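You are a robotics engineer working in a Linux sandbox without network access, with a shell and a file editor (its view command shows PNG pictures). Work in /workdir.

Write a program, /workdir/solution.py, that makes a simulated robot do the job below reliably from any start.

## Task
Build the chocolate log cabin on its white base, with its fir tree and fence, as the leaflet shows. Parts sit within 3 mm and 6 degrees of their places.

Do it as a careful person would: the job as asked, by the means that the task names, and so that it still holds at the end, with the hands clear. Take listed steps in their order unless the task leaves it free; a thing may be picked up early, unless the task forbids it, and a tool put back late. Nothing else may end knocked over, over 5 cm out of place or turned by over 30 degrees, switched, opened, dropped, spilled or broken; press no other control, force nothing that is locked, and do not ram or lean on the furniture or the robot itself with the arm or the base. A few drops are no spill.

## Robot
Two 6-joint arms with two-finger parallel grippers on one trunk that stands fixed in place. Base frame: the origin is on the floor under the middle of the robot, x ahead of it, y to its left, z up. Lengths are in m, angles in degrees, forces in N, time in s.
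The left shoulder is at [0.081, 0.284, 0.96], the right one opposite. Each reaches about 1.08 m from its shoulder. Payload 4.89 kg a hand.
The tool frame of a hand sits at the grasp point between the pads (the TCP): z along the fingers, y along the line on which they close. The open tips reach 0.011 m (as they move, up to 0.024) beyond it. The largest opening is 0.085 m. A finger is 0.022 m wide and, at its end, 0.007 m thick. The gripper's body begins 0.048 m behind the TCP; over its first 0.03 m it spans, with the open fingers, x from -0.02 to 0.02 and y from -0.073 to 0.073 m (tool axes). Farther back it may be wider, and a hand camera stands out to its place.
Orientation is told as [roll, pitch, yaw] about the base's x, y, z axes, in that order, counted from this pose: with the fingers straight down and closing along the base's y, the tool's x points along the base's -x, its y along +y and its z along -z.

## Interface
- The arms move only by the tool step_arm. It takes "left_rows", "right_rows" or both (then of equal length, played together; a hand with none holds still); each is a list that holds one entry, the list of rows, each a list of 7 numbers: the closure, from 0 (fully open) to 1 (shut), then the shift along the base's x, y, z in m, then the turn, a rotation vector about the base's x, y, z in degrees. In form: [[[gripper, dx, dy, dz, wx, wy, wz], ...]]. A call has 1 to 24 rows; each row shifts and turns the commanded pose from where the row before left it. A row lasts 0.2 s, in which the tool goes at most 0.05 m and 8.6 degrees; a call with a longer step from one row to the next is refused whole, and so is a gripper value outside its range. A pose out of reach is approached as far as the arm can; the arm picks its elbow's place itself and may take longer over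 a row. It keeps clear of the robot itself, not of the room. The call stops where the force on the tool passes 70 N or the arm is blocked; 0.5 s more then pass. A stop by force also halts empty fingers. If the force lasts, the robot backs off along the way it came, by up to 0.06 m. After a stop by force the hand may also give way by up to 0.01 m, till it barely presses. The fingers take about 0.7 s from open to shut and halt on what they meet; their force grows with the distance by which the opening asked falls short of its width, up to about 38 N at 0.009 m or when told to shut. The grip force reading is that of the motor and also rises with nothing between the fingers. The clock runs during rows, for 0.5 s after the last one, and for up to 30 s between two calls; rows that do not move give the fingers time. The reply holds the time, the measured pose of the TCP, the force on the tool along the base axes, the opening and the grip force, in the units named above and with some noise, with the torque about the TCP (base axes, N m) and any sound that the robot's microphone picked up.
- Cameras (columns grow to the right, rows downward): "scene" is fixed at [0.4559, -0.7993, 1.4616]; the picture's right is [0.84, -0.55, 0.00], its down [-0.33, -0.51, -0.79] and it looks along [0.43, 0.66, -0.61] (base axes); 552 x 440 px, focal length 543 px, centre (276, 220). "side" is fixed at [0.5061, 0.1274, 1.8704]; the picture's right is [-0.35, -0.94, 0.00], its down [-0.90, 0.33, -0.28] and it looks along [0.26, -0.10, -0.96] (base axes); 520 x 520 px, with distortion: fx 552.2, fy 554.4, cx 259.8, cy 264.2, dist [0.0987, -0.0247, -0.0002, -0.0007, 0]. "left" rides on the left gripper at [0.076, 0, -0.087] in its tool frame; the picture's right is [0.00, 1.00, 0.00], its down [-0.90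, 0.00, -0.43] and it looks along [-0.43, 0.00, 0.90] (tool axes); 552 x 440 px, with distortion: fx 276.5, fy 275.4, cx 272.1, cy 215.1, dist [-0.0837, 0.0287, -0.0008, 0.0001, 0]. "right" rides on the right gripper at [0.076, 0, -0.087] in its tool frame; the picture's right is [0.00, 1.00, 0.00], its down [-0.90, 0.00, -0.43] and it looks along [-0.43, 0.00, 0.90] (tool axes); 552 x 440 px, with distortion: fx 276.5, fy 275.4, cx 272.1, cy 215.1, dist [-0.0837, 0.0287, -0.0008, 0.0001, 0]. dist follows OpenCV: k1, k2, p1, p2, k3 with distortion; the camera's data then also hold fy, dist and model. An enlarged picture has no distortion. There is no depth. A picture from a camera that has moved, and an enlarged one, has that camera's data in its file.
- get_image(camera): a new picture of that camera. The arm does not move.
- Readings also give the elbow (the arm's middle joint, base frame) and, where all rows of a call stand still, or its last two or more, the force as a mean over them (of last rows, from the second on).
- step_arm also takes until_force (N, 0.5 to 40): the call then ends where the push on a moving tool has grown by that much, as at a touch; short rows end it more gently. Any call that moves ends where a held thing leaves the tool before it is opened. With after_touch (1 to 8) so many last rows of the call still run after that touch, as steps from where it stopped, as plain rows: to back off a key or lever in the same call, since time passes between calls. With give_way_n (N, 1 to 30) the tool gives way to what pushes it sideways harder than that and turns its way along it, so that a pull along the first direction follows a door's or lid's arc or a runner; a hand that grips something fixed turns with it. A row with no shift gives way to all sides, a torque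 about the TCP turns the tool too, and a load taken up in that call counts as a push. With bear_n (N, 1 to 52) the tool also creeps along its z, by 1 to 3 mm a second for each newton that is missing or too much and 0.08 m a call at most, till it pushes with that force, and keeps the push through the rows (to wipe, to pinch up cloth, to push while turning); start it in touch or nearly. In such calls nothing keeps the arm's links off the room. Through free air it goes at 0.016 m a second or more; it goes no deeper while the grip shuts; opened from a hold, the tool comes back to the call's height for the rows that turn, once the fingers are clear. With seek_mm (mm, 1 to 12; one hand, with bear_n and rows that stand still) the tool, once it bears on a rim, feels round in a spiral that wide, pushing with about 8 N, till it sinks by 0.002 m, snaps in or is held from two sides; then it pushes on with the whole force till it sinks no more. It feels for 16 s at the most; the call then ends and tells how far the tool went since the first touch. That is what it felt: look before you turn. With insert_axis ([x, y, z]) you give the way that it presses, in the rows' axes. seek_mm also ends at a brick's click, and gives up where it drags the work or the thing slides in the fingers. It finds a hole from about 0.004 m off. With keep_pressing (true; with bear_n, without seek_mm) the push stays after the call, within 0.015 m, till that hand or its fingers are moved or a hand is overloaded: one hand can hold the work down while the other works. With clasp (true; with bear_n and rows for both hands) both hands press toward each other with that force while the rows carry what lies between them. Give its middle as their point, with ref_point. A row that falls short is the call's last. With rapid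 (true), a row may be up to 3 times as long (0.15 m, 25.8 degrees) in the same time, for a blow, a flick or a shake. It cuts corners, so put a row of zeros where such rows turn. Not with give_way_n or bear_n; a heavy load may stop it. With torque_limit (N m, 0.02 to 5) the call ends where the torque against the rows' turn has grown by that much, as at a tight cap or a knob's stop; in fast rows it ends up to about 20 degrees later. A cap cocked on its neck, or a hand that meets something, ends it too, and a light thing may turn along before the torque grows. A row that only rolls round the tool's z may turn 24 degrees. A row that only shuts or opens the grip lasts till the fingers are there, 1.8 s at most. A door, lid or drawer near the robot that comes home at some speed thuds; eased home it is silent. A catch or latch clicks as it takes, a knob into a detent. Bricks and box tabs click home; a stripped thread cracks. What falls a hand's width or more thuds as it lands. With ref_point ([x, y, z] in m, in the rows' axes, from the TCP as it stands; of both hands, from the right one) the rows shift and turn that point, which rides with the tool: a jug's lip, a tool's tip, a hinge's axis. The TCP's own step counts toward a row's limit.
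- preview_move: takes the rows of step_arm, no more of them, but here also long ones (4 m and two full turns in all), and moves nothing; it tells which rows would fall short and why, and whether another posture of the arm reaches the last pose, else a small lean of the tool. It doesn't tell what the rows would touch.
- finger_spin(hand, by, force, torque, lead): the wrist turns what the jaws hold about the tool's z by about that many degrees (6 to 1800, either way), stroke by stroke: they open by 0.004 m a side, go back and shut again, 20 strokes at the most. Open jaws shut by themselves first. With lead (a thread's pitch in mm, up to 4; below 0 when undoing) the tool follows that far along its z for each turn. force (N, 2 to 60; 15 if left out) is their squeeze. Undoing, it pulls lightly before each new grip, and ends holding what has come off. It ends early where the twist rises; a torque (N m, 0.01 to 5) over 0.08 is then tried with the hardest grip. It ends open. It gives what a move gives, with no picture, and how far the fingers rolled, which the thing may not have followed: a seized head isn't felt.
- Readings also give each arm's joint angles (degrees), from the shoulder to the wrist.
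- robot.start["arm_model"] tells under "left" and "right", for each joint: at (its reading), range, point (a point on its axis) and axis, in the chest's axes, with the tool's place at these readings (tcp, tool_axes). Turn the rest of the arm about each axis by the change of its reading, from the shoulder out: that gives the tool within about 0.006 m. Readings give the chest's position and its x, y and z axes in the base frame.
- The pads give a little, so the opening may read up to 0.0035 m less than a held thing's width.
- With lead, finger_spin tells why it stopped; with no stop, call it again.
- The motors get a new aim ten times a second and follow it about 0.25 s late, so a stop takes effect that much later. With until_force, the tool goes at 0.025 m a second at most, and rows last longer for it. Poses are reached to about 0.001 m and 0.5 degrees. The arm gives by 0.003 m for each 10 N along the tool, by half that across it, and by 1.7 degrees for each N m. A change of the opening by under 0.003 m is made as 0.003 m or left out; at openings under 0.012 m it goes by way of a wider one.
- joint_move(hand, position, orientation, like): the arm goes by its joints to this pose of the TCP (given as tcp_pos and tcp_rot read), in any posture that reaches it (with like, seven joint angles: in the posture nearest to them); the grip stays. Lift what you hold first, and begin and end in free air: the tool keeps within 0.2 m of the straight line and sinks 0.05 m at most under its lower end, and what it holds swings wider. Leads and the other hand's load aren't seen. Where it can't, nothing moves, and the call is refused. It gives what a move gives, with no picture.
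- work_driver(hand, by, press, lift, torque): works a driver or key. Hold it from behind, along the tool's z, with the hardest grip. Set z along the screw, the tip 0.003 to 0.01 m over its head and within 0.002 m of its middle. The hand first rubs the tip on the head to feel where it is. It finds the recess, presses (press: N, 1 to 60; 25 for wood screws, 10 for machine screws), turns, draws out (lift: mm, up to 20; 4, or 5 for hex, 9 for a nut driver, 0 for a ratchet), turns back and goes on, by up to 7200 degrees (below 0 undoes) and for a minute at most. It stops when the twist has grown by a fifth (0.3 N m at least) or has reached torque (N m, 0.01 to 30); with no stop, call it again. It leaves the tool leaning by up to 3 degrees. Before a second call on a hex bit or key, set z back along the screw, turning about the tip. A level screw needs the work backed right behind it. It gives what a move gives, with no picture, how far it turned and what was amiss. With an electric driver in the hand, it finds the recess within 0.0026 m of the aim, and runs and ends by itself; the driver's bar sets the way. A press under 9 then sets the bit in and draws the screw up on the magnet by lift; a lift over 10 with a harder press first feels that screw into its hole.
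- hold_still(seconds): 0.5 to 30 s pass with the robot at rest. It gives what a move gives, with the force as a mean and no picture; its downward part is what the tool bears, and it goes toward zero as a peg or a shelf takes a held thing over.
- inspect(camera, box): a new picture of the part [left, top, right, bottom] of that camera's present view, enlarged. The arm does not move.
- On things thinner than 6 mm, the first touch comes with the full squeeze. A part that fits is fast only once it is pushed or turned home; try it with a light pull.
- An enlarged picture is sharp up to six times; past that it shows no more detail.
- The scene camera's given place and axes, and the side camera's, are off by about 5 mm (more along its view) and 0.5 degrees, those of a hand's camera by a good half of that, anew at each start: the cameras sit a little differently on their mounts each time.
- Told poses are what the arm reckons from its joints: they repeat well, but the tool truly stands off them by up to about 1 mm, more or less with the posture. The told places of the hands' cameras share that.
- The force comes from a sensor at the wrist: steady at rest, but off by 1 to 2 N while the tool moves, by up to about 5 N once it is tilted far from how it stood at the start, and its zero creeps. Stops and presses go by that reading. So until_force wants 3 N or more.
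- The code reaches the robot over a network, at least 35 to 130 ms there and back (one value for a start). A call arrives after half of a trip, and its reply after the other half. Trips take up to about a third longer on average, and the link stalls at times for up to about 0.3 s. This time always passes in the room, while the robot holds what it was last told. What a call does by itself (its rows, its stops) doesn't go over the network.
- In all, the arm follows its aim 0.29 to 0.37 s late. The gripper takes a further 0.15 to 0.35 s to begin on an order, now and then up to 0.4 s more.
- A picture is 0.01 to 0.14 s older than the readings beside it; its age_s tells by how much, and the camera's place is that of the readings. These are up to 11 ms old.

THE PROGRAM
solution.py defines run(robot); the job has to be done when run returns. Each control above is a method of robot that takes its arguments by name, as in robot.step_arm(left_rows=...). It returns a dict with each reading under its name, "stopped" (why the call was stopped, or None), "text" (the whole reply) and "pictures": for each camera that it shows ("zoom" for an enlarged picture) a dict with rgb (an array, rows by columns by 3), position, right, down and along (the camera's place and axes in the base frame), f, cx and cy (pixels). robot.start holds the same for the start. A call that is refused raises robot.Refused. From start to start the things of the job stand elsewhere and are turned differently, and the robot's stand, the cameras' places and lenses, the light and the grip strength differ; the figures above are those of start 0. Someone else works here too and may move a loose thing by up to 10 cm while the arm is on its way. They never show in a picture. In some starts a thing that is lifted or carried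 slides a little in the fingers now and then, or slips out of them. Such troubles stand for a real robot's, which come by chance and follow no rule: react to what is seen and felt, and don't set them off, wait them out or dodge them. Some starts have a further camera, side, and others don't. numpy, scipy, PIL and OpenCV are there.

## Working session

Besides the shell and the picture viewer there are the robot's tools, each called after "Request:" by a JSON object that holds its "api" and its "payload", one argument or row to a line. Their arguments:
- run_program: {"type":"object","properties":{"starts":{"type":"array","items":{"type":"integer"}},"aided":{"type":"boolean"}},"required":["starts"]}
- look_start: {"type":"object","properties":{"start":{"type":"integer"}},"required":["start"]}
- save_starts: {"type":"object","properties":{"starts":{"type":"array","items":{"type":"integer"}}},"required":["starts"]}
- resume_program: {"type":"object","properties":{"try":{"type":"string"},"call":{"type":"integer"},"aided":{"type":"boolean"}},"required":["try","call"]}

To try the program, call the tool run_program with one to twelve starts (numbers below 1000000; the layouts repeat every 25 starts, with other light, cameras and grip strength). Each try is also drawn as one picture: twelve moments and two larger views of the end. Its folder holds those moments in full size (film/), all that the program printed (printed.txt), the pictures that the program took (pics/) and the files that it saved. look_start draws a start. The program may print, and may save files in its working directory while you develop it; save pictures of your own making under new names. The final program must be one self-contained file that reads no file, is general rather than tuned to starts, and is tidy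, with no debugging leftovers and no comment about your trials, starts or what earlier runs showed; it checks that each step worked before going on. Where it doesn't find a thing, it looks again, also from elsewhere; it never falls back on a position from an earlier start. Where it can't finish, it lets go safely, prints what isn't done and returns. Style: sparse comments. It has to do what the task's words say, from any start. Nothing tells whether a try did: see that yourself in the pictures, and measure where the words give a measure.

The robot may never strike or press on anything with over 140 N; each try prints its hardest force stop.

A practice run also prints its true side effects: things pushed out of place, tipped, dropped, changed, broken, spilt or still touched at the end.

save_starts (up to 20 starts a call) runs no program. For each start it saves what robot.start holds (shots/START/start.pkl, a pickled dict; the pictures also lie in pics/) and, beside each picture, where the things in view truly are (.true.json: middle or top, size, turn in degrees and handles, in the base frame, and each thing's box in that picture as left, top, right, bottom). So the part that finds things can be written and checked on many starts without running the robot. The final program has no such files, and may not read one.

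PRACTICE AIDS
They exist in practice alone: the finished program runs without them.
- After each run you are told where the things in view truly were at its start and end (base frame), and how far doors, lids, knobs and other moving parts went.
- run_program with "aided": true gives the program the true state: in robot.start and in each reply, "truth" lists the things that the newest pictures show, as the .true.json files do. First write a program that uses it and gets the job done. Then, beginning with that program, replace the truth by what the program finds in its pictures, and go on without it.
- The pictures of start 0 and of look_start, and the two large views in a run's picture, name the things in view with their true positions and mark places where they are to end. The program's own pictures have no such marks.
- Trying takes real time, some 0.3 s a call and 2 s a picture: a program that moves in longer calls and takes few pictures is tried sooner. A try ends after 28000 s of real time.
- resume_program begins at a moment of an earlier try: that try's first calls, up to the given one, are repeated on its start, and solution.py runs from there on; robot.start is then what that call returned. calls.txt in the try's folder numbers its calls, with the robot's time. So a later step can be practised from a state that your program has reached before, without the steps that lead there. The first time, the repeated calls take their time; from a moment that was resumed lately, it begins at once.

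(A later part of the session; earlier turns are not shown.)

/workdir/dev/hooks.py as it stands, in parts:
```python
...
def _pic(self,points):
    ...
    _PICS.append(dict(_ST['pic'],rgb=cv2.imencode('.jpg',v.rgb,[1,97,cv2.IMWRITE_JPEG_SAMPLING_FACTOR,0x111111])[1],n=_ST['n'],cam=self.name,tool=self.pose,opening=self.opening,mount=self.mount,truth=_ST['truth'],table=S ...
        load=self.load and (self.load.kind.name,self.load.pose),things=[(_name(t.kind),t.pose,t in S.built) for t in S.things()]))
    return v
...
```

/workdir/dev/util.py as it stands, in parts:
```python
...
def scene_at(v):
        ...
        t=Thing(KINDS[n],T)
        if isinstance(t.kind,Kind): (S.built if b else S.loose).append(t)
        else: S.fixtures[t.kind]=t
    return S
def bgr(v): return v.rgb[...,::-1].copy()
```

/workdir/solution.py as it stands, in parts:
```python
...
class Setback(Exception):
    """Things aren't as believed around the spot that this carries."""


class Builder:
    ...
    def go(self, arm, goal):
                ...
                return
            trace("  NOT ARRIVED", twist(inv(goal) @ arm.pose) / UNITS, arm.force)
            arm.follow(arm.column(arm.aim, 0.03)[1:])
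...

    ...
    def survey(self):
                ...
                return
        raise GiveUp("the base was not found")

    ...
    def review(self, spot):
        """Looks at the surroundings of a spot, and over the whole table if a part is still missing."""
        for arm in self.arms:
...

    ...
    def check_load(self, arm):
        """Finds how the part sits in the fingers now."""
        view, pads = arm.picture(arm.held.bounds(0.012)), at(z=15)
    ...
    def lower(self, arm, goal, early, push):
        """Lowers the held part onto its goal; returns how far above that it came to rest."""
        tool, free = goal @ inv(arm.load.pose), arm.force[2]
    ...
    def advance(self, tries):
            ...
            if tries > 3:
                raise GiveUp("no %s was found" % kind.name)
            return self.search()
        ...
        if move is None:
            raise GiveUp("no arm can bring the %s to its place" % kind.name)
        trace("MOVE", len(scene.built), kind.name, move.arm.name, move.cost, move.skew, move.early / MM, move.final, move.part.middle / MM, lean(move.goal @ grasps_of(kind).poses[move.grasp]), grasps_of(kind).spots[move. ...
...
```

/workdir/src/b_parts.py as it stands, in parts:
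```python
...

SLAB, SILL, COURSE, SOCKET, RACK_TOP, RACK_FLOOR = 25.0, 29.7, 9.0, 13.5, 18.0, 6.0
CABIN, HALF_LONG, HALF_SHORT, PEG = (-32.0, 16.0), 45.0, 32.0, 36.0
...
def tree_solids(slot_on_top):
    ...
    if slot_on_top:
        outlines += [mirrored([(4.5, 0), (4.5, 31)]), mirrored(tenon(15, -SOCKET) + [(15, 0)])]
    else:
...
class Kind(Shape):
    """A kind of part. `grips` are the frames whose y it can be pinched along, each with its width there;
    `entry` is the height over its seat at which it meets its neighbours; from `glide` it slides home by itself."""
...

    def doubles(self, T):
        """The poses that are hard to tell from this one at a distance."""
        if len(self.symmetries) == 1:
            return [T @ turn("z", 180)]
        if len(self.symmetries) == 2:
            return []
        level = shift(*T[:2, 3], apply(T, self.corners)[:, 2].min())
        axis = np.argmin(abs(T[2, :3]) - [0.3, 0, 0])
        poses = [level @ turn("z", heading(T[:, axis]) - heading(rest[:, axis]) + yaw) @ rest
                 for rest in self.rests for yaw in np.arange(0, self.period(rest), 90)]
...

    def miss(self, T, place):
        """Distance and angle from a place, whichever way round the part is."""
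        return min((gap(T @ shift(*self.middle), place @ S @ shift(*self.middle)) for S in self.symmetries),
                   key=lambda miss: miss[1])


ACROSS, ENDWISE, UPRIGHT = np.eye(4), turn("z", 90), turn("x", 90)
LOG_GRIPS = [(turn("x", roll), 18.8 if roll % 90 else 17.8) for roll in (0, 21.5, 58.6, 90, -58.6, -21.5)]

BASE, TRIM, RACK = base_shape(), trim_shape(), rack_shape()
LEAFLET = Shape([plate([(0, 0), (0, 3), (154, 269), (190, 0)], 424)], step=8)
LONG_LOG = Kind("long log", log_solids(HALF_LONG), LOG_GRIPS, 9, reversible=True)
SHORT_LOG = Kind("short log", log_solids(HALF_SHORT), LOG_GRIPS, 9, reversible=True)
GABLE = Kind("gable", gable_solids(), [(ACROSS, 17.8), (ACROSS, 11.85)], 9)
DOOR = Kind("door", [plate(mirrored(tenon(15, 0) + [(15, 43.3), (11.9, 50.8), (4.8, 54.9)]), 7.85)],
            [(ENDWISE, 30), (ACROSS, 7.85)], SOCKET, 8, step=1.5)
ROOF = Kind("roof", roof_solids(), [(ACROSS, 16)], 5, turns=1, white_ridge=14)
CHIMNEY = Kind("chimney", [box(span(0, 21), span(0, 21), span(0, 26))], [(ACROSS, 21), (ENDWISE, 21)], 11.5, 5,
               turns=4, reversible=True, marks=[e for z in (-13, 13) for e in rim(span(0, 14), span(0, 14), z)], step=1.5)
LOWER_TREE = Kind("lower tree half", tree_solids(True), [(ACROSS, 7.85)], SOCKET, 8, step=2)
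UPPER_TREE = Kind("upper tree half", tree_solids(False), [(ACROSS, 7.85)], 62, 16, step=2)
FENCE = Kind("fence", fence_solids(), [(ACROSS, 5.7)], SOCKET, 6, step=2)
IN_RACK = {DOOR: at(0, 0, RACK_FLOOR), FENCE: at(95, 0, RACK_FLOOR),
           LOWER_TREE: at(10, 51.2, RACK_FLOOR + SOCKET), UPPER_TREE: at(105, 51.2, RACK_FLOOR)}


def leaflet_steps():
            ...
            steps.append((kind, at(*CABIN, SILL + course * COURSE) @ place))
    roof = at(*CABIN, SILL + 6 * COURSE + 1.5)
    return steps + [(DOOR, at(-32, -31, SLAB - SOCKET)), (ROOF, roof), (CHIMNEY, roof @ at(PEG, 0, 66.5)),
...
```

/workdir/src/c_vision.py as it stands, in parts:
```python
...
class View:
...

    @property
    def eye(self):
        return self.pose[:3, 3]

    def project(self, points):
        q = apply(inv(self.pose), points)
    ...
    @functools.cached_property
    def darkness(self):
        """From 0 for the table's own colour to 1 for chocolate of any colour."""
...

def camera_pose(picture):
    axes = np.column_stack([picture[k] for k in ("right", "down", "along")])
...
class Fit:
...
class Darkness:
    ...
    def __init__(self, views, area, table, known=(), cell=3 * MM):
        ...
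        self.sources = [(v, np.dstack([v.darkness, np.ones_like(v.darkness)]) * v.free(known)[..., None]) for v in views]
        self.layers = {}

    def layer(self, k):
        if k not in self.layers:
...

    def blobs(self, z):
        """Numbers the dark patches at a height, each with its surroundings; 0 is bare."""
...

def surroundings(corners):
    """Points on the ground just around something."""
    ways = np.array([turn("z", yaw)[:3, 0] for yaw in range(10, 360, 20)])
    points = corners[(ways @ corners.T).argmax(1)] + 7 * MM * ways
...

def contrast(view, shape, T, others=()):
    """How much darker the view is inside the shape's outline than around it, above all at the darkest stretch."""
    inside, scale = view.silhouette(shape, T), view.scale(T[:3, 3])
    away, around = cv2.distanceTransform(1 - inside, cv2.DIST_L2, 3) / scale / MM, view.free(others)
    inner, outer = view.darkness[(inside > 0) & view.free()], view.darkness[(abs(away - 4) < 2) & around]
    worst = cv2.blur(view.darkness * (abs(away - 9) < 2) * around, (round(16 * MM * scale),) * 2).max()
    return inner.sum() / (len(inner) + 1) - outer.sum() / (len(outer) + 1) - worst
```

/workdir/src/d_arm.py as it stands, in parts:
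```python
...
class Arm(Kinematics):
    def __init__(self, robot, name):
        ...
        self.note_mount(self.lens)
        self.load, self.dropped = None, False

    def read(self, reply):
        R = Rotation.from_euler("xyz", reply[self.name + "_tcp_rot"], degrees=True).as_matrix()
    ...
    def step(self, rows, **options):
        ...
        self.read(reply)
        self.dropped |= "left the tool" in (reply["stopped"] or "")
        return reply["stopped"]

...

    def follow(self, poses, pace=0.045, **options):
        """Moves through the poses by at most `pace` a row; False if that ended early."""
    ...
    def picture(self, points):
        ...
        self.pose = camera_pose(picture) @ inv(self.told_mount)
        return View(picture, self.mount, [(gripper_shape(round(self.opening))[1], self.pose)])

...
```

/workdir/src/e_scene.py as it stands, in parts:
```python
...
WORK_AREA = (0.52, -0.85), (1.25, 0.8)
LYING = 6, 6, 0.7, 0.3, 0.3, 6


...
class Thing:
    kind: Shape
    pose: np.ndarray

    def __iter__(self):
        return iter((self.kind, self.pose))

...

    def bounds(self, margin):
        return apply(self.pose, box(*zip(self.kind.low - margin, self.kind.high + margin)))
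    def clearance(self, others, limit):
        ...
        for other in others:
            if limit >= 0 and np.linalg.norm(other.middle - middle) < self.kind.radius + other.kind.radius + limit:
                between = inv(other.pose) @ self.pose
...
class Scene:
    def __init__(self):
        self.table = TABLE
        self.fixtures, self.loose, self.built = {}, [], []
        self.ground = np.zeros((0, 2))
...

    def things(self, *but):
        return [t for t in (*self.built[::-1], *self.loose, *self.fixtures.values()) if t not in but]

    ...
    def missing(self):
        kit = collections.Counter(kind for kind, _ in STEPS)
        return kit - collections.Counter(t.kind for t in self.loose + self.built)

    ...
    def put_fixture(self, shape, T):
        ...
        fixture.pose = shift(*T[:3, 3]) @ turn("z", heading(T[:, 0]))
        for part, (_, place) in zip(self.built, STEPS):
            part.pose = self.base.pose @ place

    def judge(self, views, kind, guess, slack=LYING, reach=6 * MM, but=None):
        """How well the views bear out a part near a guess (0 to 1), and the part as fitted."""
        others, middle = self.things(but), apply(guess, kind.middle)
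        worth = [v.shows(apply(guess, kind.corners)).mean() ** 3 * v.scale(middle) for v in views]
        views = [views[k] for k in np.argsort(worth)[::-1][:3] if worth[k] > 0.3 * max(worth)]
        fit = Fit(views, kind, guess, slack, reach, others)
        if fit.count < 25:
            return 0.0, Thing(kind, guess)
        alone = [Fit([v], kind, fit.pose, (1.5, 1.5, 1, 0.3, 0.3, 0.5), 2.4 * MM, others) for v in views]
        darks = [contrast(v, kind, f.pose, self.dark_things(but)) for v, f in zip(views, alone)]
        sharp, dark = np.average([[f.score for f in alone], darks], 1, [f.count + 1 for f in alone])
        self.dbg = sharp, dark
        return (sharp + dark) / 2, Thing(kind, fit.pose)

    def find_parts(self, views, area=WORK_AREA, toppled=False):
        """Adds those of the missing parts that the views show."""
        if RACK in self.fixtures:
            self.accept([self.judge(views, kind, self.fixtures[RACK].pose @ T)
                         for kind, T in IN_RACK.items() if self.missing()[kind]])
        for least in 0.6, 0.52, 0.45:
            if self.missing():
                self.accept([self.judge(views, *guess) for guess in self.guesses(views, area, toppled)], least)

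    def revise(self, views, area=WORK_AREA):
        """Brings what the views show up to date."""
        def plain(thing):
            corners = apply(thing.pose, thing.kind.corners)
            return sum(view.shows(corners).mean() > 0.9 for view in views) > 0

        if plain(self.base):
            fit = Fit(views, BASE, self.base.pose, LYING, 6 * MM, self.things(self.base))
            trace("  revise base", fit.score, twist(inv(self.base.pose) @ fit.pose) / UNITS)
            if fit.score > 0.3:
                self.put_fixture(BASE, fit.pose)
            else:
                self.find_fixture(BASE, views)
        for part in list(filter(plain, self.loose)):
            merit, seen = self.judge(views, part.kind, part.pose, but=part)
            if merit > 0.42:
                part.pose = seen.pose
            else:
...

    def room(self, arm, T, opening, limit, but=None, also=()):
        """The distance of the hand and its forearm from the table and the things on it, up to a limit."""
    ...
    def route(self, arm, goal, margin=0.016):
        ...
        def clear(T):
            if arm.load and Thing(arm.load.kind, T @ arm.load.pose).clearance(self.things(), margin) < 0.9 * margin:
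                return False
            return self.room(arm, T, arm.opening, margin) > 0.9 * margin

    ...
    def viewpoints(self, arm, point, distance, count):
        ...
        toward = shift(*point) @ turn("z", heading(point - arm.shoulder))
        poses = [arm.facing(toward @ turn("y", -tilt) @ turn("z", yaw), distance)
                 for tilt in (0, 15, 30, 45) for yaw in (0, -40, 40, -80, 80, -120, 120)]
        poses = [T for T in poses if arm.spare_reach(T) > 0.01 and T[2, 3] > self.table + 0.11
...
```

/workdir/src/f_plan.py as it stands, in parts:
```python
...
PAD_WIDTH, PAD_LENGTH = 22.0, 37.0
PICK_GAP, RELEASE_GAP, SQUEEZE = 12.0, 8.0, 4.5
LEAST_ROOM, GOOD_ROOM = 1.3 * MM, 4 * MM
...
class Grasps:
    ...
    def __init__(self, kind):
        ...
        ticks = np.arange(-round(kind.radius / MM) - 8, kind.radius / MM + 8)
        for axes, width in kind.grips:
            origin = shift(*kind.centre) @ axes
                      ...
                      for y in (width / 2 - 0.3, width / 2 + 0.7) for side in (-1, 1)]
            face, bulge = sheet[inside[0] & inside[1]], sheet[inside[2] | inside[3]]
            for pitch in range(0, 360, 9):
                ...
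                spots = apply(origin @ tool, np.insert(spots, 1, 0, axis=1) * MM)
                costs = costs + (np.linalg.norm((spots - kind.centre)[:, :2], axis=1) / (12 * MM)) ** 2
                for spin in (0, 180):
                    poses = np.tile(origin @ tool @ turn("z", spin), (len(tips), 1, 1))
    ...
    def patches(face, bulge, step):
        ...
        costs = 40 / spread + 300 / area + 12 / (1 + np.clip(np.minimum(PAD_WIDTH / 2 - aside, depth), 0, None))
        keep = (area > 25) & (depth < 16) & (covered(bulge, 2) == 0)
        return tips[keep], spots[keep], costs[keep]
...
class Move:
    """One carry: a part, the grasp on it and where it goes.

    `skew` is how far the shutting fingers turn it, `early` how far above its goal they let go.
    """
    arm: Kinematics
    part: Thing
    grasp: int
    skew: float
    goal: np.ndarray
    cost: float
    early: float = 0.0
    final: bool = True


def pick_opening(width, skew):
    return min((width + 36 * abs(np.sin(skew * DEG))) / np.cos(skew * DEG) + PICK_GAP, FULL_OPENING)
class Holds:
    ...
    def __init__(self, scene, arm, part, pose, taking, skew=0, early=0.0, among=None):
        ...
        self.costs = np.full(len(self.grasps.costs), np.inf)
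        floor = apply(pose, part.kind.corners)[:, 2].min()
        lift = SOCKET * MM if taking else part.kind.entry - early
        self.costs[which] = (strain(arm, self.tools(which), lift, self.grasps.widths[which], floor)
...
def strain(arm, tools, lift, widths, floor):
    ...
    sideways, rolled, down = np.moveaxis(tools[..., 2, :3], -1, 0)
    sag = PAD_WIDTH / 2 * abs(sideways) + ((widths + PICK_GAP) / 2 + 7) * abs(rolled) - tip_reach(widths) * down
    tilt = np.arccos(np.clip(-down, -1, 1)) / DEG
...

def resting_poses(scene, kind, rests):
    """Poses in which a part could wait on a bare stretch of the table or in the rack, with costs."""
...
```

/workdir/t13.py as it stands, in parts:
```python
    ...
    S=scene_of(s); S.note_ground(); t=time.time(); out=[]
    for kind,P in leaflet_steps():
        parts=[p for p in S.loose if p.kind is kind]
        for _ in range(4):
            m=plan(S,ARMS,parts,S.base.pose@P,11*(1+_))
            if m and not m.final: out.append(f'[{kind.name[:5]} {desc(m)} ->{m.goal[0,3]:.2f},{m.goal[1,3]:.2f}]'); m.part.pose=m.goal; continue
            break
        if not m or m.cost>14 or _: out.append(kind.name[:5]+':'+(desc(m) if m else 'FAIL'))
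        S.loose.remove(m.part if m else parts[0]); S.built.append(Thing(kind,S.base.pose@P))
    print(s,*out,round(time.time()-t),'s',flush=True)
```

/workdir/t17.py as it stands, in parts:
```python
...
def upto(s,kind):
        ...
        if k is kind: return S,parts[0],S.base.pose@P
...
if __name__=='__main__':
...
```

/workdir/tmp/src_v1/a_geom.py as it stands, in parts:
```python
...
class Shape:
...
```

View /workdir/tmp/a.png

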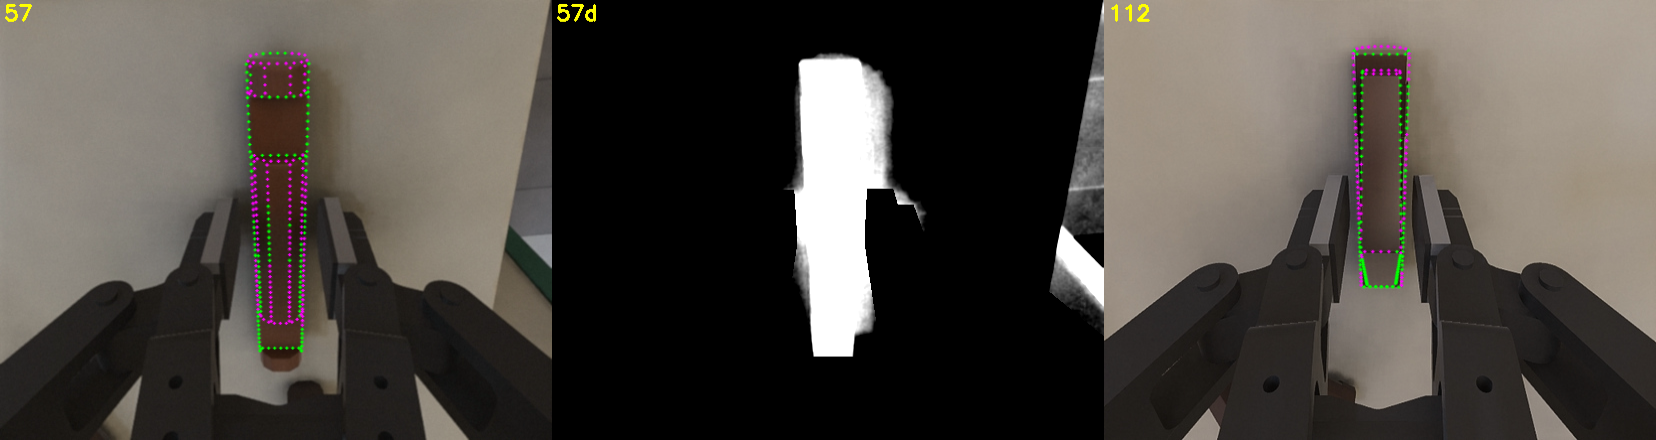

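```bash
cd /workdir && python - <<'E'
import sys; sys.path.insert(0,'/workdir')
from dev.ed import *
# ---- kit
sub('SLAB, SILL, COURSE, SOCKET, RACK_TOP, RACK_FLOOR = 25.0, 29.7, 9.0, 13.5, 18.0, 6.0','SLAB, SILL, COURSE, SOCKET, TRUNK, RACK_TOP, RACK_FLOOR = 25.0, 29.7, 9.0, 7.0, 13.5, 18.0, 6.0')
sub('tenon(15, -SOCKET)','tenon(15, -TRUNK)')
sub('RACK_FLOOR + SOCKET','RACK_FLOOR + TRUNK')
between('ACROSS, ENDWISE, UPRIGHT =','IN_RACK =','''ACROSS, ENDWISE, UPRIGHT = np.eye(4), turn("z", 90), turn("x", 90)
Grip = collections.namedtuple("Grip", "axes width on_corners", defaults=[False])
LOG_GRIPS = [Grip(turn("x", roll), 18.8 if roll % 90 else 17.8) for roll in (0, 21.5, 58.6, 90, -58.6, -21.5)]
TREE_GRIPS = [Grip(ACROSS, 7.85), Grip(ENDWISE, 48, True)]

BASE, TRIM, RACK = base_shape(), trim_shape(), rack_shape()
LEAFLET = Shape([plate([(0, 0), (0, 3), (154, 269), (190, 0)], 424)], step=8)
LONG_LOG = Kind("long log", log_solids(HALF_LONG), LOG_GRIPS, 9, reversible=True)
SHORT_LOG = Kind("short log", log_solids(HALF_SHORT), LOG_GRIPS, 9, reversible=True)
GABLE = Kind("gable", gable_solids(), [Grip(ACROSS, 17.8), Grip(ACROSS, 11.85), Grip(UPRIGHT, 45.9, True)], 9)
DOOR = Kind("door", [plate(mirrored(tenon(15, 0) + [(15, 43.3), (11.9, 50.8), (4.8, 54.9)]), 7.85)],
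            [Grip(ENDWISE, 30), Grip(ACROSS, 7.85)], SOCKET, step=1.5)
ROOF = Kind("roof", roof_solids(), [Grip(ACROSS, 16)], 5, turns=1, white_ridge=14)
CHIMNEY = Kind("chimney", [box(span(0, 21), span(0, 21), span(0, 26))], [Grip(ACROSS, 21), Grip(ENDWISE, 21)], 11.5,
               turns=4, reversible=True, marks=[e for z in (-13, 13) for e in rim((-7, 7), (-7, 7), z)], step=1.5)
LOWER_TREE = Kind("lower tree half", tree_solids(True), TREE_GRIPS, SOCKET, step=2)
UPPER_TREE = Kind("upper tree half", tree_solids(False), TREE_GRIPS, 62, glide=16, step=2)
FENCE = Kind("fence", fence_solids(), [Grip(ACROSS, 5.7), Grip(ENDWISE, 71.4)], SOCKET, step=2)
''')
between('    roof = at(*CABIN',None,'''    roof, tree = at(*CABIN, SILL + 6 * COURSE + 0.8), at(76, 34, SLAB - SOCKET + TRUNK)
    return steps + [(DOOR, at(-32, -31, SLAB - SOCKET)), (ROOF, roof), (CHIMNEY, roof @ at(PEG, 0, 66.5)),
                    (LOWER_TREE, tree), (UPPER_TREE, tree @ turn("z", 90)), (FENCE, at(66, -52, SLAB - SOCKET))]


STEPS = leaflet_steps()
# A gable that has fallen flat is righted by way of standing on its end against the edge of the base.
PROPPED = [turn("z", yaw) @ at(out + 22, along, 51.3) @ turn("y", -90)
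           for yaw, out, half in ((0, 116, 60), (180, 116, 60), (90, 76, 100), (270, 76, 100))
           for along in range(-half, half + 1, 40)]
''')
sub('''`grips` are the frames whose y it can be pinched along, each with its width there;''','''Each of the `grips` gives axes along whose y it can be pinched, and its width there;''')
between('    def doubles(self, T):','    def miss(','''    def doubles(self, T):
        """The poses that are hard to tell from this one at a distance."""
        if self is ROOF:
            return [T @ turn("z", 180)]
        if self is CHIMNEY:
            return [T @ turn("x", 90), T @ turn("y", 90)]
        return [T @ turn("x", roll) for roll in range(30, 180, 30) if self.grips is LOG_GRIPS]

''')
sub('key=lambda miss: miss[1])','key=lambda miss: miss[1])')

# ---- vision
between('''    def darkness(self):''','def camera_pose','''    def gloom(self):
        """Below 0 for the table's own colour, up to 1 in deep shadow, mostly more for chocolate of any colour."""
        small = cv2.medianBlur(cv2.resize(self.rgb, None, fx=0.25, fy=0.25, interpolation=cv2.INTER_AREA), 5)
        n = int(0.14 * self.scale(self.on_level(self.size / 2, TABLE + 0.05)) / 4) | 1
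        ground = cv2.morphologyEx(small, cv2.MORPH_CLOSE, np.ones((n, n)))
        ratio = (self.smooth + 1) / (cv2.resize(ground, tuple(self.size)) + np.float32(1))
        least, most = ratio.min(2), ratio.max(2)
        return (0.62 - least + 0.5 * (1 - least / most)) / 0.25

    @functools.cached_property
    def darkness(self):
        return np.clip(self.gloom, 0, 1)


''')
between('def contrast(',None,'''def contrast(view, shape, T, others=()):
    """How dark the view is inside the shape's outline, and how much of that darkness goes on outside it."""
    inside, scale = view.silhouette(shape, T), view.scale(T[:3, 3])
    inner = np.r_[view.gloom[(inside > 0) & view.free()], 0]
    away, around = cv2.distanceTransform(1 - inside, cv2.DIST_L2, 3) / scale / MM, view.free(others)
    alike = np.clip(2.5 * view.gloom / max(np.median(inner), 1.5) - 0.7, 0, 1) * around
    worst = cv2.blur(alike * (abs(away - 8) < 2), (round(16 * MM * scale),) * 2).max()
    return np.clip(inner, 0, 1).mean(), np.r_[alike[(abs(away - 4) < 2) & around], 0].mean() + worst


''')
between('''    def layer(self, k):''','''    def blobs(''','''    def tally(self, k):
        """For each spot of a layer, the sum of its darkness over the views and the number of views that show it."""
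        total = np.zeros((*self.size, 2), np.float32)
        for view, source in self.sources:
            P = (inv(view.pose) @ shift(*self.low + [0, 0, k * self.cell]))[:3]
            K = np.vstack([np.column_stack([np.diag(view.focal), view.centre]), UP])
            H = K @ np.column_stack([P[:, 1] * self.cell, P[:, 0] * self.cell, P[:, 3]])
            total += cv2.warpPerspective(source, H, total.shape[1::-1], flags=cv2.WARP_INVERSE_MAP | 1)
        return total[..., 0], total[..., 1]

    def layer(self, k):
        dark, shown = self.tally(k)
        return dark / np.maximum(shown, 0.5)

''')
sub('        self.layers = {}\n','        self.layer = functools.cache(self.layer)\n')
sub('''

def surroundings(''','''
    def evidence(self, solids, height=0.17):
        """For each spot above the table: 1 if it is dark for no known reason, below 0 if it is light or taken."""
        dark, shown = np.moveaxis([self.tally(k) for k in range(round(height / self.cell))], 0, -1)
        field = 0.4 + (2.6 * dark - 2 * shown) / len(self.sources)
        cells = np.argwhere(field > -0.5)
        for shape, T in solids:
            local = apply(inv(T), self.low + cells * self.cell)
            taken = ((local > shape.low) & (local < shape.high)).all(1)
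            taken[taken] = shape.distance(local[taken]) < 0
            field[tuple(cells[taken].T)] = -2
        return field

    def tumbled(self, field, points, count):
        """Poses, turned any way, that best put the points on the evidence."""
        seeds, rng = np.argwhere(ndimage.uniform_filter(field, 2) > 0.62), np.random.default_rng(0)
        if len(seeds) < 10:
            return []

        def score(R, p):
            cells = R @ ((points - points.mean(0)) / self.cell).T + p[..., None]
            return ndimage.map_coordinates(field, cells.transpose(1, 0, 2), order=1, cval=-2).mean(1)

        R, p = Rotation.random(12000, 0).as_matrix(), rng.choice(seeds, 12000).astype(float)
        scores = score(R, p)
        for keep, step in (600, 1), (250, 0.5), (count, 0.2):
            R, p, scores = (column[np.argsort(-scores)[:keep]] for column in (R, p, scores))
            for _ in range(40):
                Q = Rotation.from_rotvec(rng.normal(0, 0.15 * step, p.shape)).as_matrix() @ R
                q = p + rng.normal(0, step, p.shape)
                tried = score(Q, q)
                better = tried > scores
                R[better], p[better], scores[better] = Q[better], q[better], tried[better]
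        return [frame(R[n], self.low + p[n] * self.cell) @ shift(*-points.mean(0))
                for n in np.argsort(-scores) if scores[n] > max(0.3, scores.max() - 0.15)]


def surroundings(''')

# ---- arm
sub('''        self.load, self.dropped = None, False

    def read''','''        self.load, self.load_width = None, 0.0

    def read''')
sub('''        self.dropped |= "left the tool" in (reply["stopped"] or "")
''','')
sub('''    def follow(self, poses''','''    def pinches(self, width):
        """Whether something of about this width keeps the fingers apart."""
        if abs(self.opening - width) > 3 or self.grip_force < 4:
            self.step(np.zeros((3, 6)))
        return abs(self.opening - width) < 3

    def follow(self, poses''')
sub('''        return View(picture, self.mount, [(gripper_shape(round(self.opening))[1], self.pose)])''','''        hand = Thing(gripper_shape(round(self.opening))[1], self.pose)
        return View(picture, self.mount, [hand, self.held] if self.load else [hand])''')

# ---- planner
between('        for axes, width in kind.grips:','            face, bulge','''        for axes, width, on_corners in kind.grips:
            origin = shift(*kind.middle) @ axes
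            sheet = dots(ticks, ticks, 0)[:, [0, 2, 1]]
            inside = [kind.distance(apply(origin @ at(y=side * y), sheet)) < 0.01 * MM
                      for y in (width / 2 - (2.5 if on_corners else 0.3), width / 2 + 0.7) for side in (-1, 1)]
''')
sub('''/ (12 * MM)) ** 2
''','''/ (12 * MM)) ** 2 + 10 * on_corners
''')
sub('(area > 25)','(area > 15)')
sub('12.0, 8.0, 4.5','12.0, 8.0, 7.0')
sub('''    sag = PAD_WIDTH / 2 * abs(sideways) + ((widths + PICK_GAP) / 2 + 7) * abs(rolled) - tip_reach(widths) * down''','''    sag = 4 + (PAD_WIDTH / 2 - 4) * abs(sideways) + ((widths + PICK_GAP) / 2 + 7) * abs(rolled) - (tip_reach(widths) - 4) * down''')
between('''    """One carry: a part''','def pick_opening','''    """One carry: a part, the grasp on it and where it goes.

    `skew` is how far the shutting fingers turn it, `early` how far above its goal they let go.
    """
    arm: Kinematics
    part: Thing
    grasp: int
    skew: float
    goal: np.ndarray
    cost: float
    early: float = 0.0


''')
sub('lift = SOCKET * MM if taking else','lift = TRUNK * MM if taking else')
between('def resting_poses(',None,'''def bare_spots(scene, part):
    """Spots of the table where a part could wait, with costs."""
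    spots = np.array(box(*(np.arange(*ends, 0.025) for ends in zip(*WORK_AREA)), [scene.table]))
    room = np.min([kind.distance(apply(inv(T), spots + 5 * MM * UP)) for kind, T in scene.things(part)], axis=0)
    room = np.minimum(room, scene.inland(spots) + 0.01)
    return spots[room > 0.028], 0.25 / np.minimum(room[room > 0.028], 0.09)


def props(scene, kind):
    """Poses in which a fixture keeps a part of this kind from falling over."""
    if kind in IN_RACK and RACK in scene.fixtures:
        return [scene.fixtures[RACK].pose @ IN_RACK[kind]]
    return [scene.base.pose @ T for T in PROPPED if kind is GABLE]


def steady_rests(part):
    """The ways a part may be left on the table: as it lies, upright, or on its end."""
    kind = part.kind
    return [rest for rest in kind.rests
            if abs(rest[2, :3] @ part.pose[2, :3]) > 0.97 and (kind not in IN_RACK or lean(rest) > 80)
            or kind not in IN_RACK and max(rest[2, 2], abs(rest[2, 0])) > 0.99]


def best_detour(scene, firsts, seconds):
    """The carry by one of the first grasps to the resting place that best suits one of the second ones.

    Both are lists of (cost, holds, grasp).
    """
    part = firsts[0][1].part
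    kind, grasps = part.kind, grasps_of(part.kind)
    spots, costs = bare_spots(scene, part)
    symmetries = kind.symmetries if lean(part.pose) > 10 or part.pose[2, 2] < 0 else kind.symmetries[:1]
    turns = [turn("z", yaw) @ rest @ S for rest in steady_rests(part) for S in symmetries for yaw in range(0, 360, 20)]
    propped = [T @ S for T in props(scene, kind) for S in kind.symmetries]
    poses = np.array(propped + [shift(*spot) @ T for spot in spots for T in turns]).reshape(-1, 4, 4)
    costs = np.r_[np.full(len(propped), 3), np.repeat(costs, len(turns))] + 11 * (1 - abs(poses[:, 2, 2]))
    legs = [np.array([cost + strain(holds.arm, poses @ grasps.poses[k], TRUNK * MM, grasps.widths[k], scene.table)
                      for cost, holds, k in options]) for options in (firsts, seconds)]
    costs += legs[0].min(0) / 2 + legs[1].min(0)
    for n in ranked(costs)[:3000]:
        waiting = Thing(kind, poses[n])
        others = scene.things(part, *[scene.base, scene.fixtures.get(RACK)] * (n < len(propped)))
        if waiting.clearance(others, 0.02) < 0.016 or scene.inland(waiting.bounds(0)).min() < -0.01:
            continue
        found = [next(((holds, k) for _, holds, k in (options[j] for j in ranked(leg[:, n])[:4])
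                       if Holds(scene, holds.arm, part, poses[n], True, among=[k]).crowding(k) < np.inf), None)
                 for options, leg in zip((firsts, seconds), legs)]
        if all(found):
            return Move(found[0][0].arm, part, found[0][1], found[0][0].skew, poses[n], costs[n])
    return None


def options(holds, count):
    """The cheapest grasps of the holds, no two alike."""
    best = {}
    for option in sorted(((cost, h, k) for h in holds for cost, k in h.assorted()), key=lambda option: option[0]):
        _, h, k = option
        best.setdefault((h.arm, h.part, h.grasps.ways[k]), option)
    return list(best.values())[:count]


def carry_toward(scene, arms, parts, goals, detour_cost, glide=0.0):
    """The first of one or two carries that bring one of the parts to one of the goals, or None."""
    kind = parts[0].kind
    leaves = [Holds(scene, arm, parts[0], goal @ S, False, early=early)
              for arm in arms for goal in goals for S in kind.symmetries for early in {0, glide / 2, glide}]
    takes = [Holds(scene, arm, part, part.pose, True) for arm in arms for part in parts]
    direct = best_move(takes, leaves)
    if direct and direct.cost < grasps_of(kind).costs.min() + detour_cost:
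        return direct
    seconds = options(leaves, 30 if all(lean(part.pose) < 10 for part in parts) else 150)
    if not seconds or direct and direct.cost < seconds[0][0] + detour_cost:
        return direct
    takes += [Holds(scene, t.arm, t.part, t.pose, True, skew) for t in takes for skew in SKEWS
              if t.part.clearance(scene.things(t.part), 3 * MM) > 2 * MM]
    firsts = options(sorted(takes, key=lambda t: (t.costs + t.grasps.costs).min())[:8], 30)
    for part in dict.fromkeys(take.part for _, take, _ in firsts):
        detour = best_detour(scene, [first for first in firsts if first[1].part is part], seconds)
        if detour:
            return detour
    return direct


def plan(scene, arms, parts, place, detour_cost):
    """The next carry that brings one of the parts toward the place, if need be by righting it first; or None."""
    kind = parts[0].kind
    move = carry_toward(scene, arms, parts, [place], detour_cost, kind.glide)
    fallen = [part for part in parts if lean(part.pose) > 10 or part.pose[2, 2] < 0]
    if not move and fallen and kind not in IN_RACK:
        spots, costs = bare_spots(scene, fallen[0])
        spot = spots[np.argmin(costs + 8 * np.linalg.norm(spots - [0.6, 0, TABLE], axis=1))]
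        move = carry_toward(scene, arms, fallen, [shift(*spot) @ turn("z", yaw) @ kind.rests[0] for yaw in (0, 90)], 99)
    if not move and fallen:
        move = carry_toward(scene, arms, fallen, props(scene, kind)[::2], 99)
    return move


def can_finish(scene, arms):
    """Whether each place is in reach of an arm that could bring its part there."""
    future = Scene()
    future.table, future.fixtures, future.ground = scene.table, scene.fixtures, scene.ground
    for step, (kind, _) in enumerate(STEPS):
        part = Thing(kind, scene.place(step))
        bearers = [nearest_arm(arms, T[:3, 3]) for T in props(scene, kind) if kind in IN_RACK] or arms
        leaves = (Holds(future, arm, part, part.pose @ S, False, early=kind.glide)
                  for arm in bearers for S in kind.symmetries)
        if not any(best_move([holds], [holds]) for holds in leaves):
            return False
        future.built[step] = part
    return True


def nearest_arm(arms, spot):
    return min(arms, key=lambda arm: np.linalg.norm(spot - arm.shoulder))


''')
E
python - <<'E'
import sys; sys.path.insert(0,'/workdir')
from dev.ed import *
sub('''LYING = 6, 6, 0.7, 0.3, 0.3, 6
''','''LYING, SEATED, TUMBLED = (6, 6, 0.7, 0.3, 0.3, 6), (2, 2, 1.5, 2, 2, 2), (6, 6, 6, 10, 10, 10)
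''')
sub('''    pose: np.ndarray

    def __iter__''','''    pose: np.ndarray
    doubtful: bool = False

    def __iter__''')
sub('self.fixtures, self.loose, self.built = {}, [], []','self.fixtures, self.loose, self.built = {}, [], {}')
sub('''    def things(self, *but):
        return [t for t in (*self.built[::-1], *self.loose''','''    def place(self, step):
        return self.base.pose @ STEPS[step][1]

    def steps_left(self):
        return [step for step in range(len(STEPS)) if step not in self.built]

    def things(self, *but):
        return [t for t in (*reversed(self.built.values()), *self.loose''')
sub('for t in self.loose + self.built)','for t in self.things())')
sub('''        for part, (_, place) in zip(self.built, STEPS):
            part.pose = self.base.pose @ place
''','''        for step, part in self.built.items():
            part.pose = self.place(step)

    def refit_fixture(self, fixture, views, slack=(1.5, 1.5, 0.4, 0.05, 0.05, 0.5), reach=3 * MM):
        fit = Fit(views, *fixture, slack, reach, self.things(fixture))
        trace("  fixture", fit.score, fit.count, twist(inv(fixture.pose) @ fit.pose) / UNITS)
        if fit.score > 0.3:
            self.put_fixture(fixture.kind, fit.pose)
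        return fit.score > 0.3
''')
between('    def judge(','    def room(','''    def judge(self, views, kind, guess, slack=LYING, reach=6 * MM, but=None):
        """How well the views bear out a part near a guess (0 to 1), and the part as fitted."""
        others, middle = self.things(but), apply(guess, kind.middle)
        others = [t for t in others if np.linalg.norm(t.middle - middle) < t.kind.radius + 0.15]
        worth = [v.shows(apply(guess, kind.dark_points), others).mean() ** 3 * v.scale(middle) for v in views]
        views = [views[k] for k in np.argsort(worth)[::-1][:3] if worth[k] > 0.3 * max(worth)]
        fit = Fit(views, kind, guess, slack, reach, others)
        if fit.count < 25:
            return 0.0, Thing(kind, guess)
        alone = [Fit([v], kind, fit.pose, (1.5, 1.5, 1, 0.3, 0.3, 0.5), 2.4 * MM, others) for v in views]
        darks = [np.subtract(*contrast(v, kind, f.pose, self.dark_things(but))) for v, f in zip(views, alone)]
        sharp, dark = np.average([[f.score for f in alone], darks], 1, [f.count + 1 for f in alone])
        self.dbg = sharp, dark
        return (sharp + dark) / 2, Thing(kind, fit.pose, kind is ROOF)

    def sits(self, views, step, part):
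        """Whether the views show a part at the place of a step."""
        others, place = self.things(part), self.place(step)
        near, far = (Fit(views, part.kind, place, slack, reach, others)
                     for slack, reach in ((np.divide(SEATED, 4), 2 * MM), (SEATED, 5 * MM)))
        filled = np.mean([contrast(view, part.kind, near.pose)[0] for view in views])
        distance, angle = part.kind.miss(far.pose if far.score > near.score + 0.05 else near.pose, place)
        trace("  sits", step, np.array([near.score, far.score, filled, distance / MM, angle]), near.count, twist(inv(place) @ far.pose) / UNITS)
        return near.score > 0.25 and filled > 0.7 and distance < 2.6 * MM and angle < 5

    def find_parts(self, views, area=WORK_AREA, fallen=()):
        """Adds those of the missing parts that the views show; the `fallen` kinds may lie any way."""
        if RACK in self.fixtures:
            self.accept([self.judge(views, kind, self.fixtures[RACK].pose @ T)
                         for kind, T in IN_RACK.items() if self.missing()[kind]], 0.52)
        for least in 0.62, 0.54, 0.46:
            if self.missing():
                for part in self.accept([self.judge(views, *g) for g in self.guesses(views, area, fallen)], least):
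                    part.doubtful |= part.kind in fallen

    def guesses(self, views, area, fallen):
        darkness = Darkness(views, area, self.table, self.dark_things())
        blobs = darkness.blobs(self.table + 7 * MM)
        for kind in self.missing():
            for rest in kind.rests if kind in fallen else kind.rests[:1]:
                rest = raised(rest, self.table)
                dark, around = apply(rest, kind.dark_points), surroundings(apply(rest, kind.corners))
                for T in darkness.matches(dark, around, blobs, 6, 2, kind.period(rest)):
                    if Thing(kind, T @ rest).clearance(self.things(), MM) > -4 * MM:
                        yield kind, T @ rest, LYING
            if kind in fallen and area is not WORK_AREA:
                unlike = []
                for T in darkness.tumbled(darkness.evidence(self.things()), kind.dark_points, 120):
                    if len(unlike) < 16 and all(np.dot(kind.miss(T, other), (3 / MM, 1)) > 25 for other in unlike):
                        unlike.append(T)
                        yield kind, T, TUMBLED

    def accept(self, found, least):
        count = len(self.loose)
        for merit, thing in sorted(found, key=lambda entry: 0.02 * (lean(entry[1].pose) > 10) - entry[0]):
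            if merit > least and self.missing()[thing.kind] and thing.clearance(self.things(), MM) > -2.5 * MM:
                self.loose.append(thing)
                trace("found", thing.kind.name, merit, thing.middle / MM, heading(thing.pose[:, 0]), thing.pose[2, :3])
        return self.loose[count:]

    def revise(self, views, area, fallen):
        """Brings what the views show up to date."""
        def showing(thing):
            return [view for view in views if view.shows(apply(thing.pose, thing.kind.corners)).mean() > 0.85]

        for fixture in self.fixtures.values():
            if fixture.kind is not LEAFLET and showing(fixture) and not self.refit_fixture(fixture, views, LYING, 6 * MM):
                self.find_fixture(fixture.kind, views)
        for part in list(filter(showing, self.loose)):
            merit, seen = self.judge(views, *part, but=part)
            if merit > 0.5:
                part.pose = seen.pose
            else:
                trace("  gone", part.kind.name, merit, part.middle / MM)
                self.loose.remove(part)
        for step in self.steps_left()[:1]:
            part = Thing(STEPS[step][0], self.place(step))
            if self.missing()[part.kind] and len(showing(part)) > 2 and self.sits(showing(part), step, part):
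                self.built[step] = part
        if RACK not in self.fixtures:
            self.find_fixture(RACK, views)
        self.find_parts(views, area, fallen)
        for step, part in sorted(self.built.items(), reverse=True):
            pinned = part.kind is not ROOF and Thing(part.kind, raised(part.pose, 4 * MM)).clearance(
                [self.built[later] for later in self.built if later > step], MM) < -MM
            if area is not WORK_AREA and not pinned and len(showing(part)) > 2 and not self.sits(showing(part), step, part):
                fallen.add(self.built.pop(step).kind)
                self.accept([self.judge(views, *part, TUMBLED)], 0.55)
                self.find_parts(views, area, fallen)
        self.note_ground()

''')
sub('''            if arm.load and Thing(arm.load.kind, T @ arm.load.pose).clearance(self.things(), margin) < 0.9 * margin:
                return False
''','''            if arm.load:
                load = Thing(arm.load.kind, T @ arm.load.pose)
                if load.clearance(self.things(), min(margin, load.bottom - self.table)) < 0.9 * margin:
                    return False
''')
sub('''    def bounds(self, margin):''','''    @property
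    def bottom(self):
        return apply(self.pose, self.kind.corners)[:, 2].min()

    def bounds(self, margin):''')
sub('        floor = apply(pose, part.kind.corners)[:, 2].min()\n','        floor = Thing(part.kind, pose).bottom\n')
sub('''toward @ turn("y", -tilt) @ turn("z", yaw), distance)
                 for tilt in (0, 15, 30, 45) for yaw''','''toward @ turn("y", -tilt) @ turn("x", aside) @ turn("z", yaw), distance)
                 for tilt in (0, 15, 30, 45) for aside in (0, -20, 20) for yaw''')
sub('''            if limit >= 0 and np.linalg''','''            if limit > -4 * MM and np.linalg''')
sub('''        near = ((points > self.low - limit) & (points < self.high + limit)).all(1)''','''        near = ((points > self.low - limit) & (points < self.high + limit)).all(1)''')
E
cat > src/g_build.py <<'E'
# ---------------------------------------------------------------- the job

TILES = {"right": [(0.72, -0.58), (0.97, -0.58), (0.97, -0.3), (0.97, -0.03), (0.72, -0.03), (0.72, -0.3)],
         "left": [(0.72, 0.5), (0.99, 0.5), (0.99, 0.24), (0.72, 0.24)]}
HOVER, DRAG = 0.06, 0.04
IN_FINGERS = 4, 0.2, 4, 0.4, 6, 0.3
NUDGES = (0, 0), (0, 0), (1, 1), (-1, -1), (1, -1), (-1, 1)
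MOST_TRIES = 14


class GiveUp(Exception):
    pass


class Setback(Exception):
    """Things aren't as believed around the spot that this carries."""


class Builder:
    def __init__(self, robot):
        self.arms = [Arm(robot, name) for name in HANDS]
        self.scene = Scene()
        self.fallen, self.dragged = set(), set()

    # moving about

    def travel(self, arm, goal):
        parked = [gap(other.aim, other.home)[0] < 0.01 or self.go(other, other.home)
                  for other in self.arms if other is not arm]
        return all(parked) and self.go(arm, goal)

    def go(self, arm, goal):
        for _ in range(2):
            way = self.scene.route(arm, goal) or self.scene.route(arm, goal, 2 * MM)
            if way and self.carry(arm, way):
                return True
            trace("  NOT ARRIVED", bool(way), twist(inv(goal) @ arm.pose) / UNITS, arm.force)
            self.lift(arm, 0.02)
        return False

    def carry(self, arm, poses, **options):
        """Follows the poses and makes sure that what the hand held is still in it."""
        arrived = arm.follow(poses, **options)
        if arm.load and not arm.pinches(arm.load_width):
            lost, arm.load = arm.held, None
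            self.fallen.add(lost.kind)
            trace("  SLIPPED", lost.middle / MM, arm.opening, arm.grip_force)
            raise Setback(lost.middle)
        return arrived

    def lift(self, arm, height):
        self.carry(arm, arm.column(arm.aim, height)[1:], pace=0.008 if arm.load else 0.015)

    # looking

    def sweep(self):
        views = []
        for arm in self.arms:
            for x, y in TILES[arm.name]:
                slant = turn("y", -18 * (x > 0.9)) @ turn("x", -15 * arm.side * (abs(y) > 0.4))
                points = np.array(box(span(x, 0.38), span(y, 0.42), [TABLE]))
                views += [(arm, view) for view in self.look(arm, [arm.facing(shift(x, y, TABLE) @ slant, 0.42)], points)]
        return views

    def look(self, arm, poses, points):
        views = []
        for T in poses:
            if self.travel(arm, T):
                if arm.closure and not arm.load:
                    arm.open_to(FULL_OPENING)
                views.append(arm.picture(points))
        return views

    def look_around(self, points, distance, count, arm=None):
        arm = arm or nearest_arm(self.arms, points.mean(0))
        return self.look(arm, self.scene.viewpoints(arm, points.mean(0), distance, count), points)

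    def calibrate(self, arm):
        base = self.scene.base
        base_views, finger_views = self.look_around(base.bounds(0.015), 0.29, 7, arm), []
        if not self.travel(arm, arm.facing(shift(0.8, arm.shoulder[1], TABLE), 0.36)):
            return False
        for opening in 85, 42:
            arm.open_to(opening)
            view = arm.picture(Thing(pad_shape(opening), arm.pose).bounds(5 * MM))
            view.blockers = []
            finger_views.append((view, arm.pose, arm.opening))
        pose = arm.calibrate(base_views, base.pose, finger_views)
        if pose is not None:
            base.pose, self.scene.table = pose, pose[2, 3]
        return pose is not None

    def survey(self):
        scene, waiting = self.scene, self.arms[::-1]
        for _ in range(4):
            seen = self.sweep()
            views = [view for _, view in seen]
            for shape in BASE, LEAFLET:
                scene.find_fixture(shape, views)
            while BASE in scene.fixtures and waiting and self.calibrate(waiting[0]):
                waiting.pop(0)
            if not waiting:
                for arm, view in seen:
                    view.pose = view.told @ arm.mount
                scene.find_fixture(RACK, views)
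                scene.find_parts(views)
                scene.note_ground()
                return
        raise GiveUp("the base was not found")

    def review(self, spot):
        """Looks at the surroundings of a spot, and over the whole table if a part is still missing."""
        for arm in self.arms:
            if arm.aim[2, 3] < TABLE + 0.2:
                self.lift(arm, 0.04)
        low, high = spot[:2] - 0.15, spot[:2] + 0.15
        views = self.look_around(np.array(box(*zip(low, high), [TABLE + 0.04])), 0.32, 5)
        self.scene.revise(views, (low - 0.03, high + 0.03), self.fallen)
        if self.scene.missing():
            self.search()

    def search(self):
        trace("SEARCH", [kind.name for kind in self.scene.missing()])
        self.scene.revise([view for _, view in self.sweep()], WORK_AREA, self.fallen)
        self.fallen |= set(self.scene.missing())

    def study(self, part):
        """Settles from close by which way a part lies."""
        views = self.look_around(part.bounds(0.02), 0.27, 3)
        slack = TUMBLED if part.kind in self.fallen else LYING
        found = [self.scene.judge(views, part.kind, T, slack, 4 * MM, part)
                 for T in (part.pose, *part.kind.doubles(part.pose))]
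        merit, seen = max(found, key=lambda entry: entry[0])
        trace("  study", part.kind.name, np.array([f[0] * 100 for f in found]), seen.middle / MM, seen.pose[2, :3])
        if merit < 0.45:
            self.scene.loose.remove(part)
            raise Setback(part.middle)
        part.pose, part.doubtful = seen.pose, False

    # taking and leaving

    def refit(self, arm, part, reach):
        merit, seen = self.scene.judge([arm.picture(part.bounds(0.015))], *part, reach=reach, but=part)
        trace("  refit", merit, np.array(self.scene.dbg), twist(inv(part.pose) @ seen.pose) / UNITS)
        if merit > 0.38:
            part.pose = seen.pose
        return merit > 0.38

    def grip(self, move, sighted=True):
        """Shuts the fingers on the part of a move; returns its pose in the hand."""
        arm, part, grasps = move.arm, move.part, grasps_of(move.part.kind)
        grasp, width = grasps.poses[move.grasp], grasps.widths[move.grasp]

        def tool():
            return swivel(part.pose @ grasp, apply(part.pose, grasps.spots[move.grasp]), move.skew)

        if not self.travel(arm, arm.column(tool(), HOVER)[-1]):
            raise Setback(part.middle)
        arm.open_to(pick_opening(width, move.skew))
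        if sighted and not self.refit(arm, part, 6 * MM):
            raise Setback(part.middle)
        arm.follow(arm.column(tool(), HOVER)[::-1], pace=0.02, until_force=5)
        trace("  down", twist(inv(tool()) @ arm.pose) / UNITS, arm.force)
        if gap(arm.pose, tool())[0] > 3 * MM:
            raise Setback(part.middle)
        if sighted:
            self.refit(arm, part, 3 * MM)
        arm.settle(tool(), 0.6 * MM)
        arm.open_to(width - SQUEEZE)
        off = twist(inv(grasp) @ inv(part.pose) @ arm.pose) * [1, 0, 1, 0, 1, 0] * (move.skew == 0)
        trace("  shut", arm.opening - width, arm.grip_force, arm.force, off / UNITS)
        if not arm.pinches(width):
            arm.open_to(pick_opening(width, move.skew))
            raise Setback(part.middle)
        return inv(grasp @ motion(off))

    def take(self, move):
        arm = move.arm
        arm.load = Thing(move.part.kind, self.grip(move))
        arm.load_width = arm.opening
        self.scene.loose.remove(move.part)
        self.lift(arm, 0.025)
        self.check_load(arm)

    def check_load(self, arm):
        """Finds how the part sits in the fingers now."""
        view, pads = arm.picture(arm.held.bounds(0.012)), at(z=15)
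        view.blockers.pop()
        fits = [Fit([view], *arm.held, IN_FINGERS, reach, about=arm.pose @ pads,
                    start=arm.pose @ pads @ turn("y", pitch) @ inv(pads) @ arm.load.pose)
                for pitch, reach in ((0, 2 * MM), (0, 7 * MM), (-8, 6 * MM), (8, 6 * MM))]
        fit = max(fits, key=lambda fit: fit.score + 0.03 * (fit is fits[0]))
        trace("  load", np.array([f.score for f in fits]), fit.count, twist(inv(arm.pose @ pads) @ fit.pose @ inv(arm.load.pose) @ pads) / UNITS, arm.opening, arm.grip_force)
        if fit.score > 0.2:
            arm.load.pose = inv(arm.pose) @ fit.pose
        view.blockers.append(arm.held)
        return view

    def lower(self, arm, goal, early):
        """Lowers the held part onto its goal; returns how far above that it came to rest."""
        tool, free = goal @ inv(arm.load.pose), arm.force[2]
        trace("  above", twist(inv(goal) @ arm.held.pose) / UNITS, arm.force)
        self.carry(arm, [raised(tool, early or -2.5 * MM)], pace=0.003, until_force=4 + 2 * (arm.load.kind in IN_RACK))
        trace("  touch", twist(inv(goal) @ arm.held.pose) / UNITS, arm.force)
        height = arm.pose[2, 3] - tool[2, 3]
        if arm.force[2] - free > 3:
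            arm.follow([raised(arm.pose, 0.8 * MM)])
        return height

    def let_go(self, arm):
        arm.open_to(arm.opening + RELEASE_GAP)
        arm.load = None
        self.lift(arm, HOVER)

    def deliver(self, move):
        """Leaves the held part at the goal of a move; False, and still holding it, if it wouldn't go there."""
        arm, scene, kind = move.arm, self.scene, move.part.kind
        step = next((s for s in scene.steps_left() if STEPS[s][0] is kind and kind.miss(move.goal, scene.place(s))[0] < MM), None)
        touched = [t for t in scene.fixtures.values() if Thing(kind, move.goal).clearance([t], 0.01) < 3 * MM]
        fixture = next(iter(touched), None) if step is None else scene.base
        local, entry = inv(fixture.pose) @ move.goal if fixture else None, TRUNK * MM if step is None else kind.entry

        def goal():
            return fixture.pose @ local if fixture else move.goal

        def above(height):
            return arm.drawn_in(raised(goal() @ inv(arm.load.pose), entry + height))

        for nudge in NUDGES:
            if not self.travel(arm, above(0.02)):
                return False
            views = [self.check_load(arm)]
            if fixture and not scene.refit_fixture(fixture, views + [arm.picture(fixture.bounds(5 * MM))]):
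                scene.find_fixture(fixture.kind, self.look_around(fixture.bounds(0.1), 0.42, 3, arm))
                continue
            if not arm.settle(at(*nudge) @ above(2 * MM)):
                self.lift(arm, 0.02)
                continue
            height = self.lower(arm, at(*nudge) @ goal(), move.early)
            if height < (kind.glide + 2 * MM if fixture else 6 * MM):
                part = Thing(kind, goal(), lean(goal()) > 10)
                self.let_go(arm)
                if step is None:
                    scene.loose.append(part)
                else:
                    self.check_seat(arm, step)
                return True
            self.lift(arm, 0.02 + entry - height)
        return False

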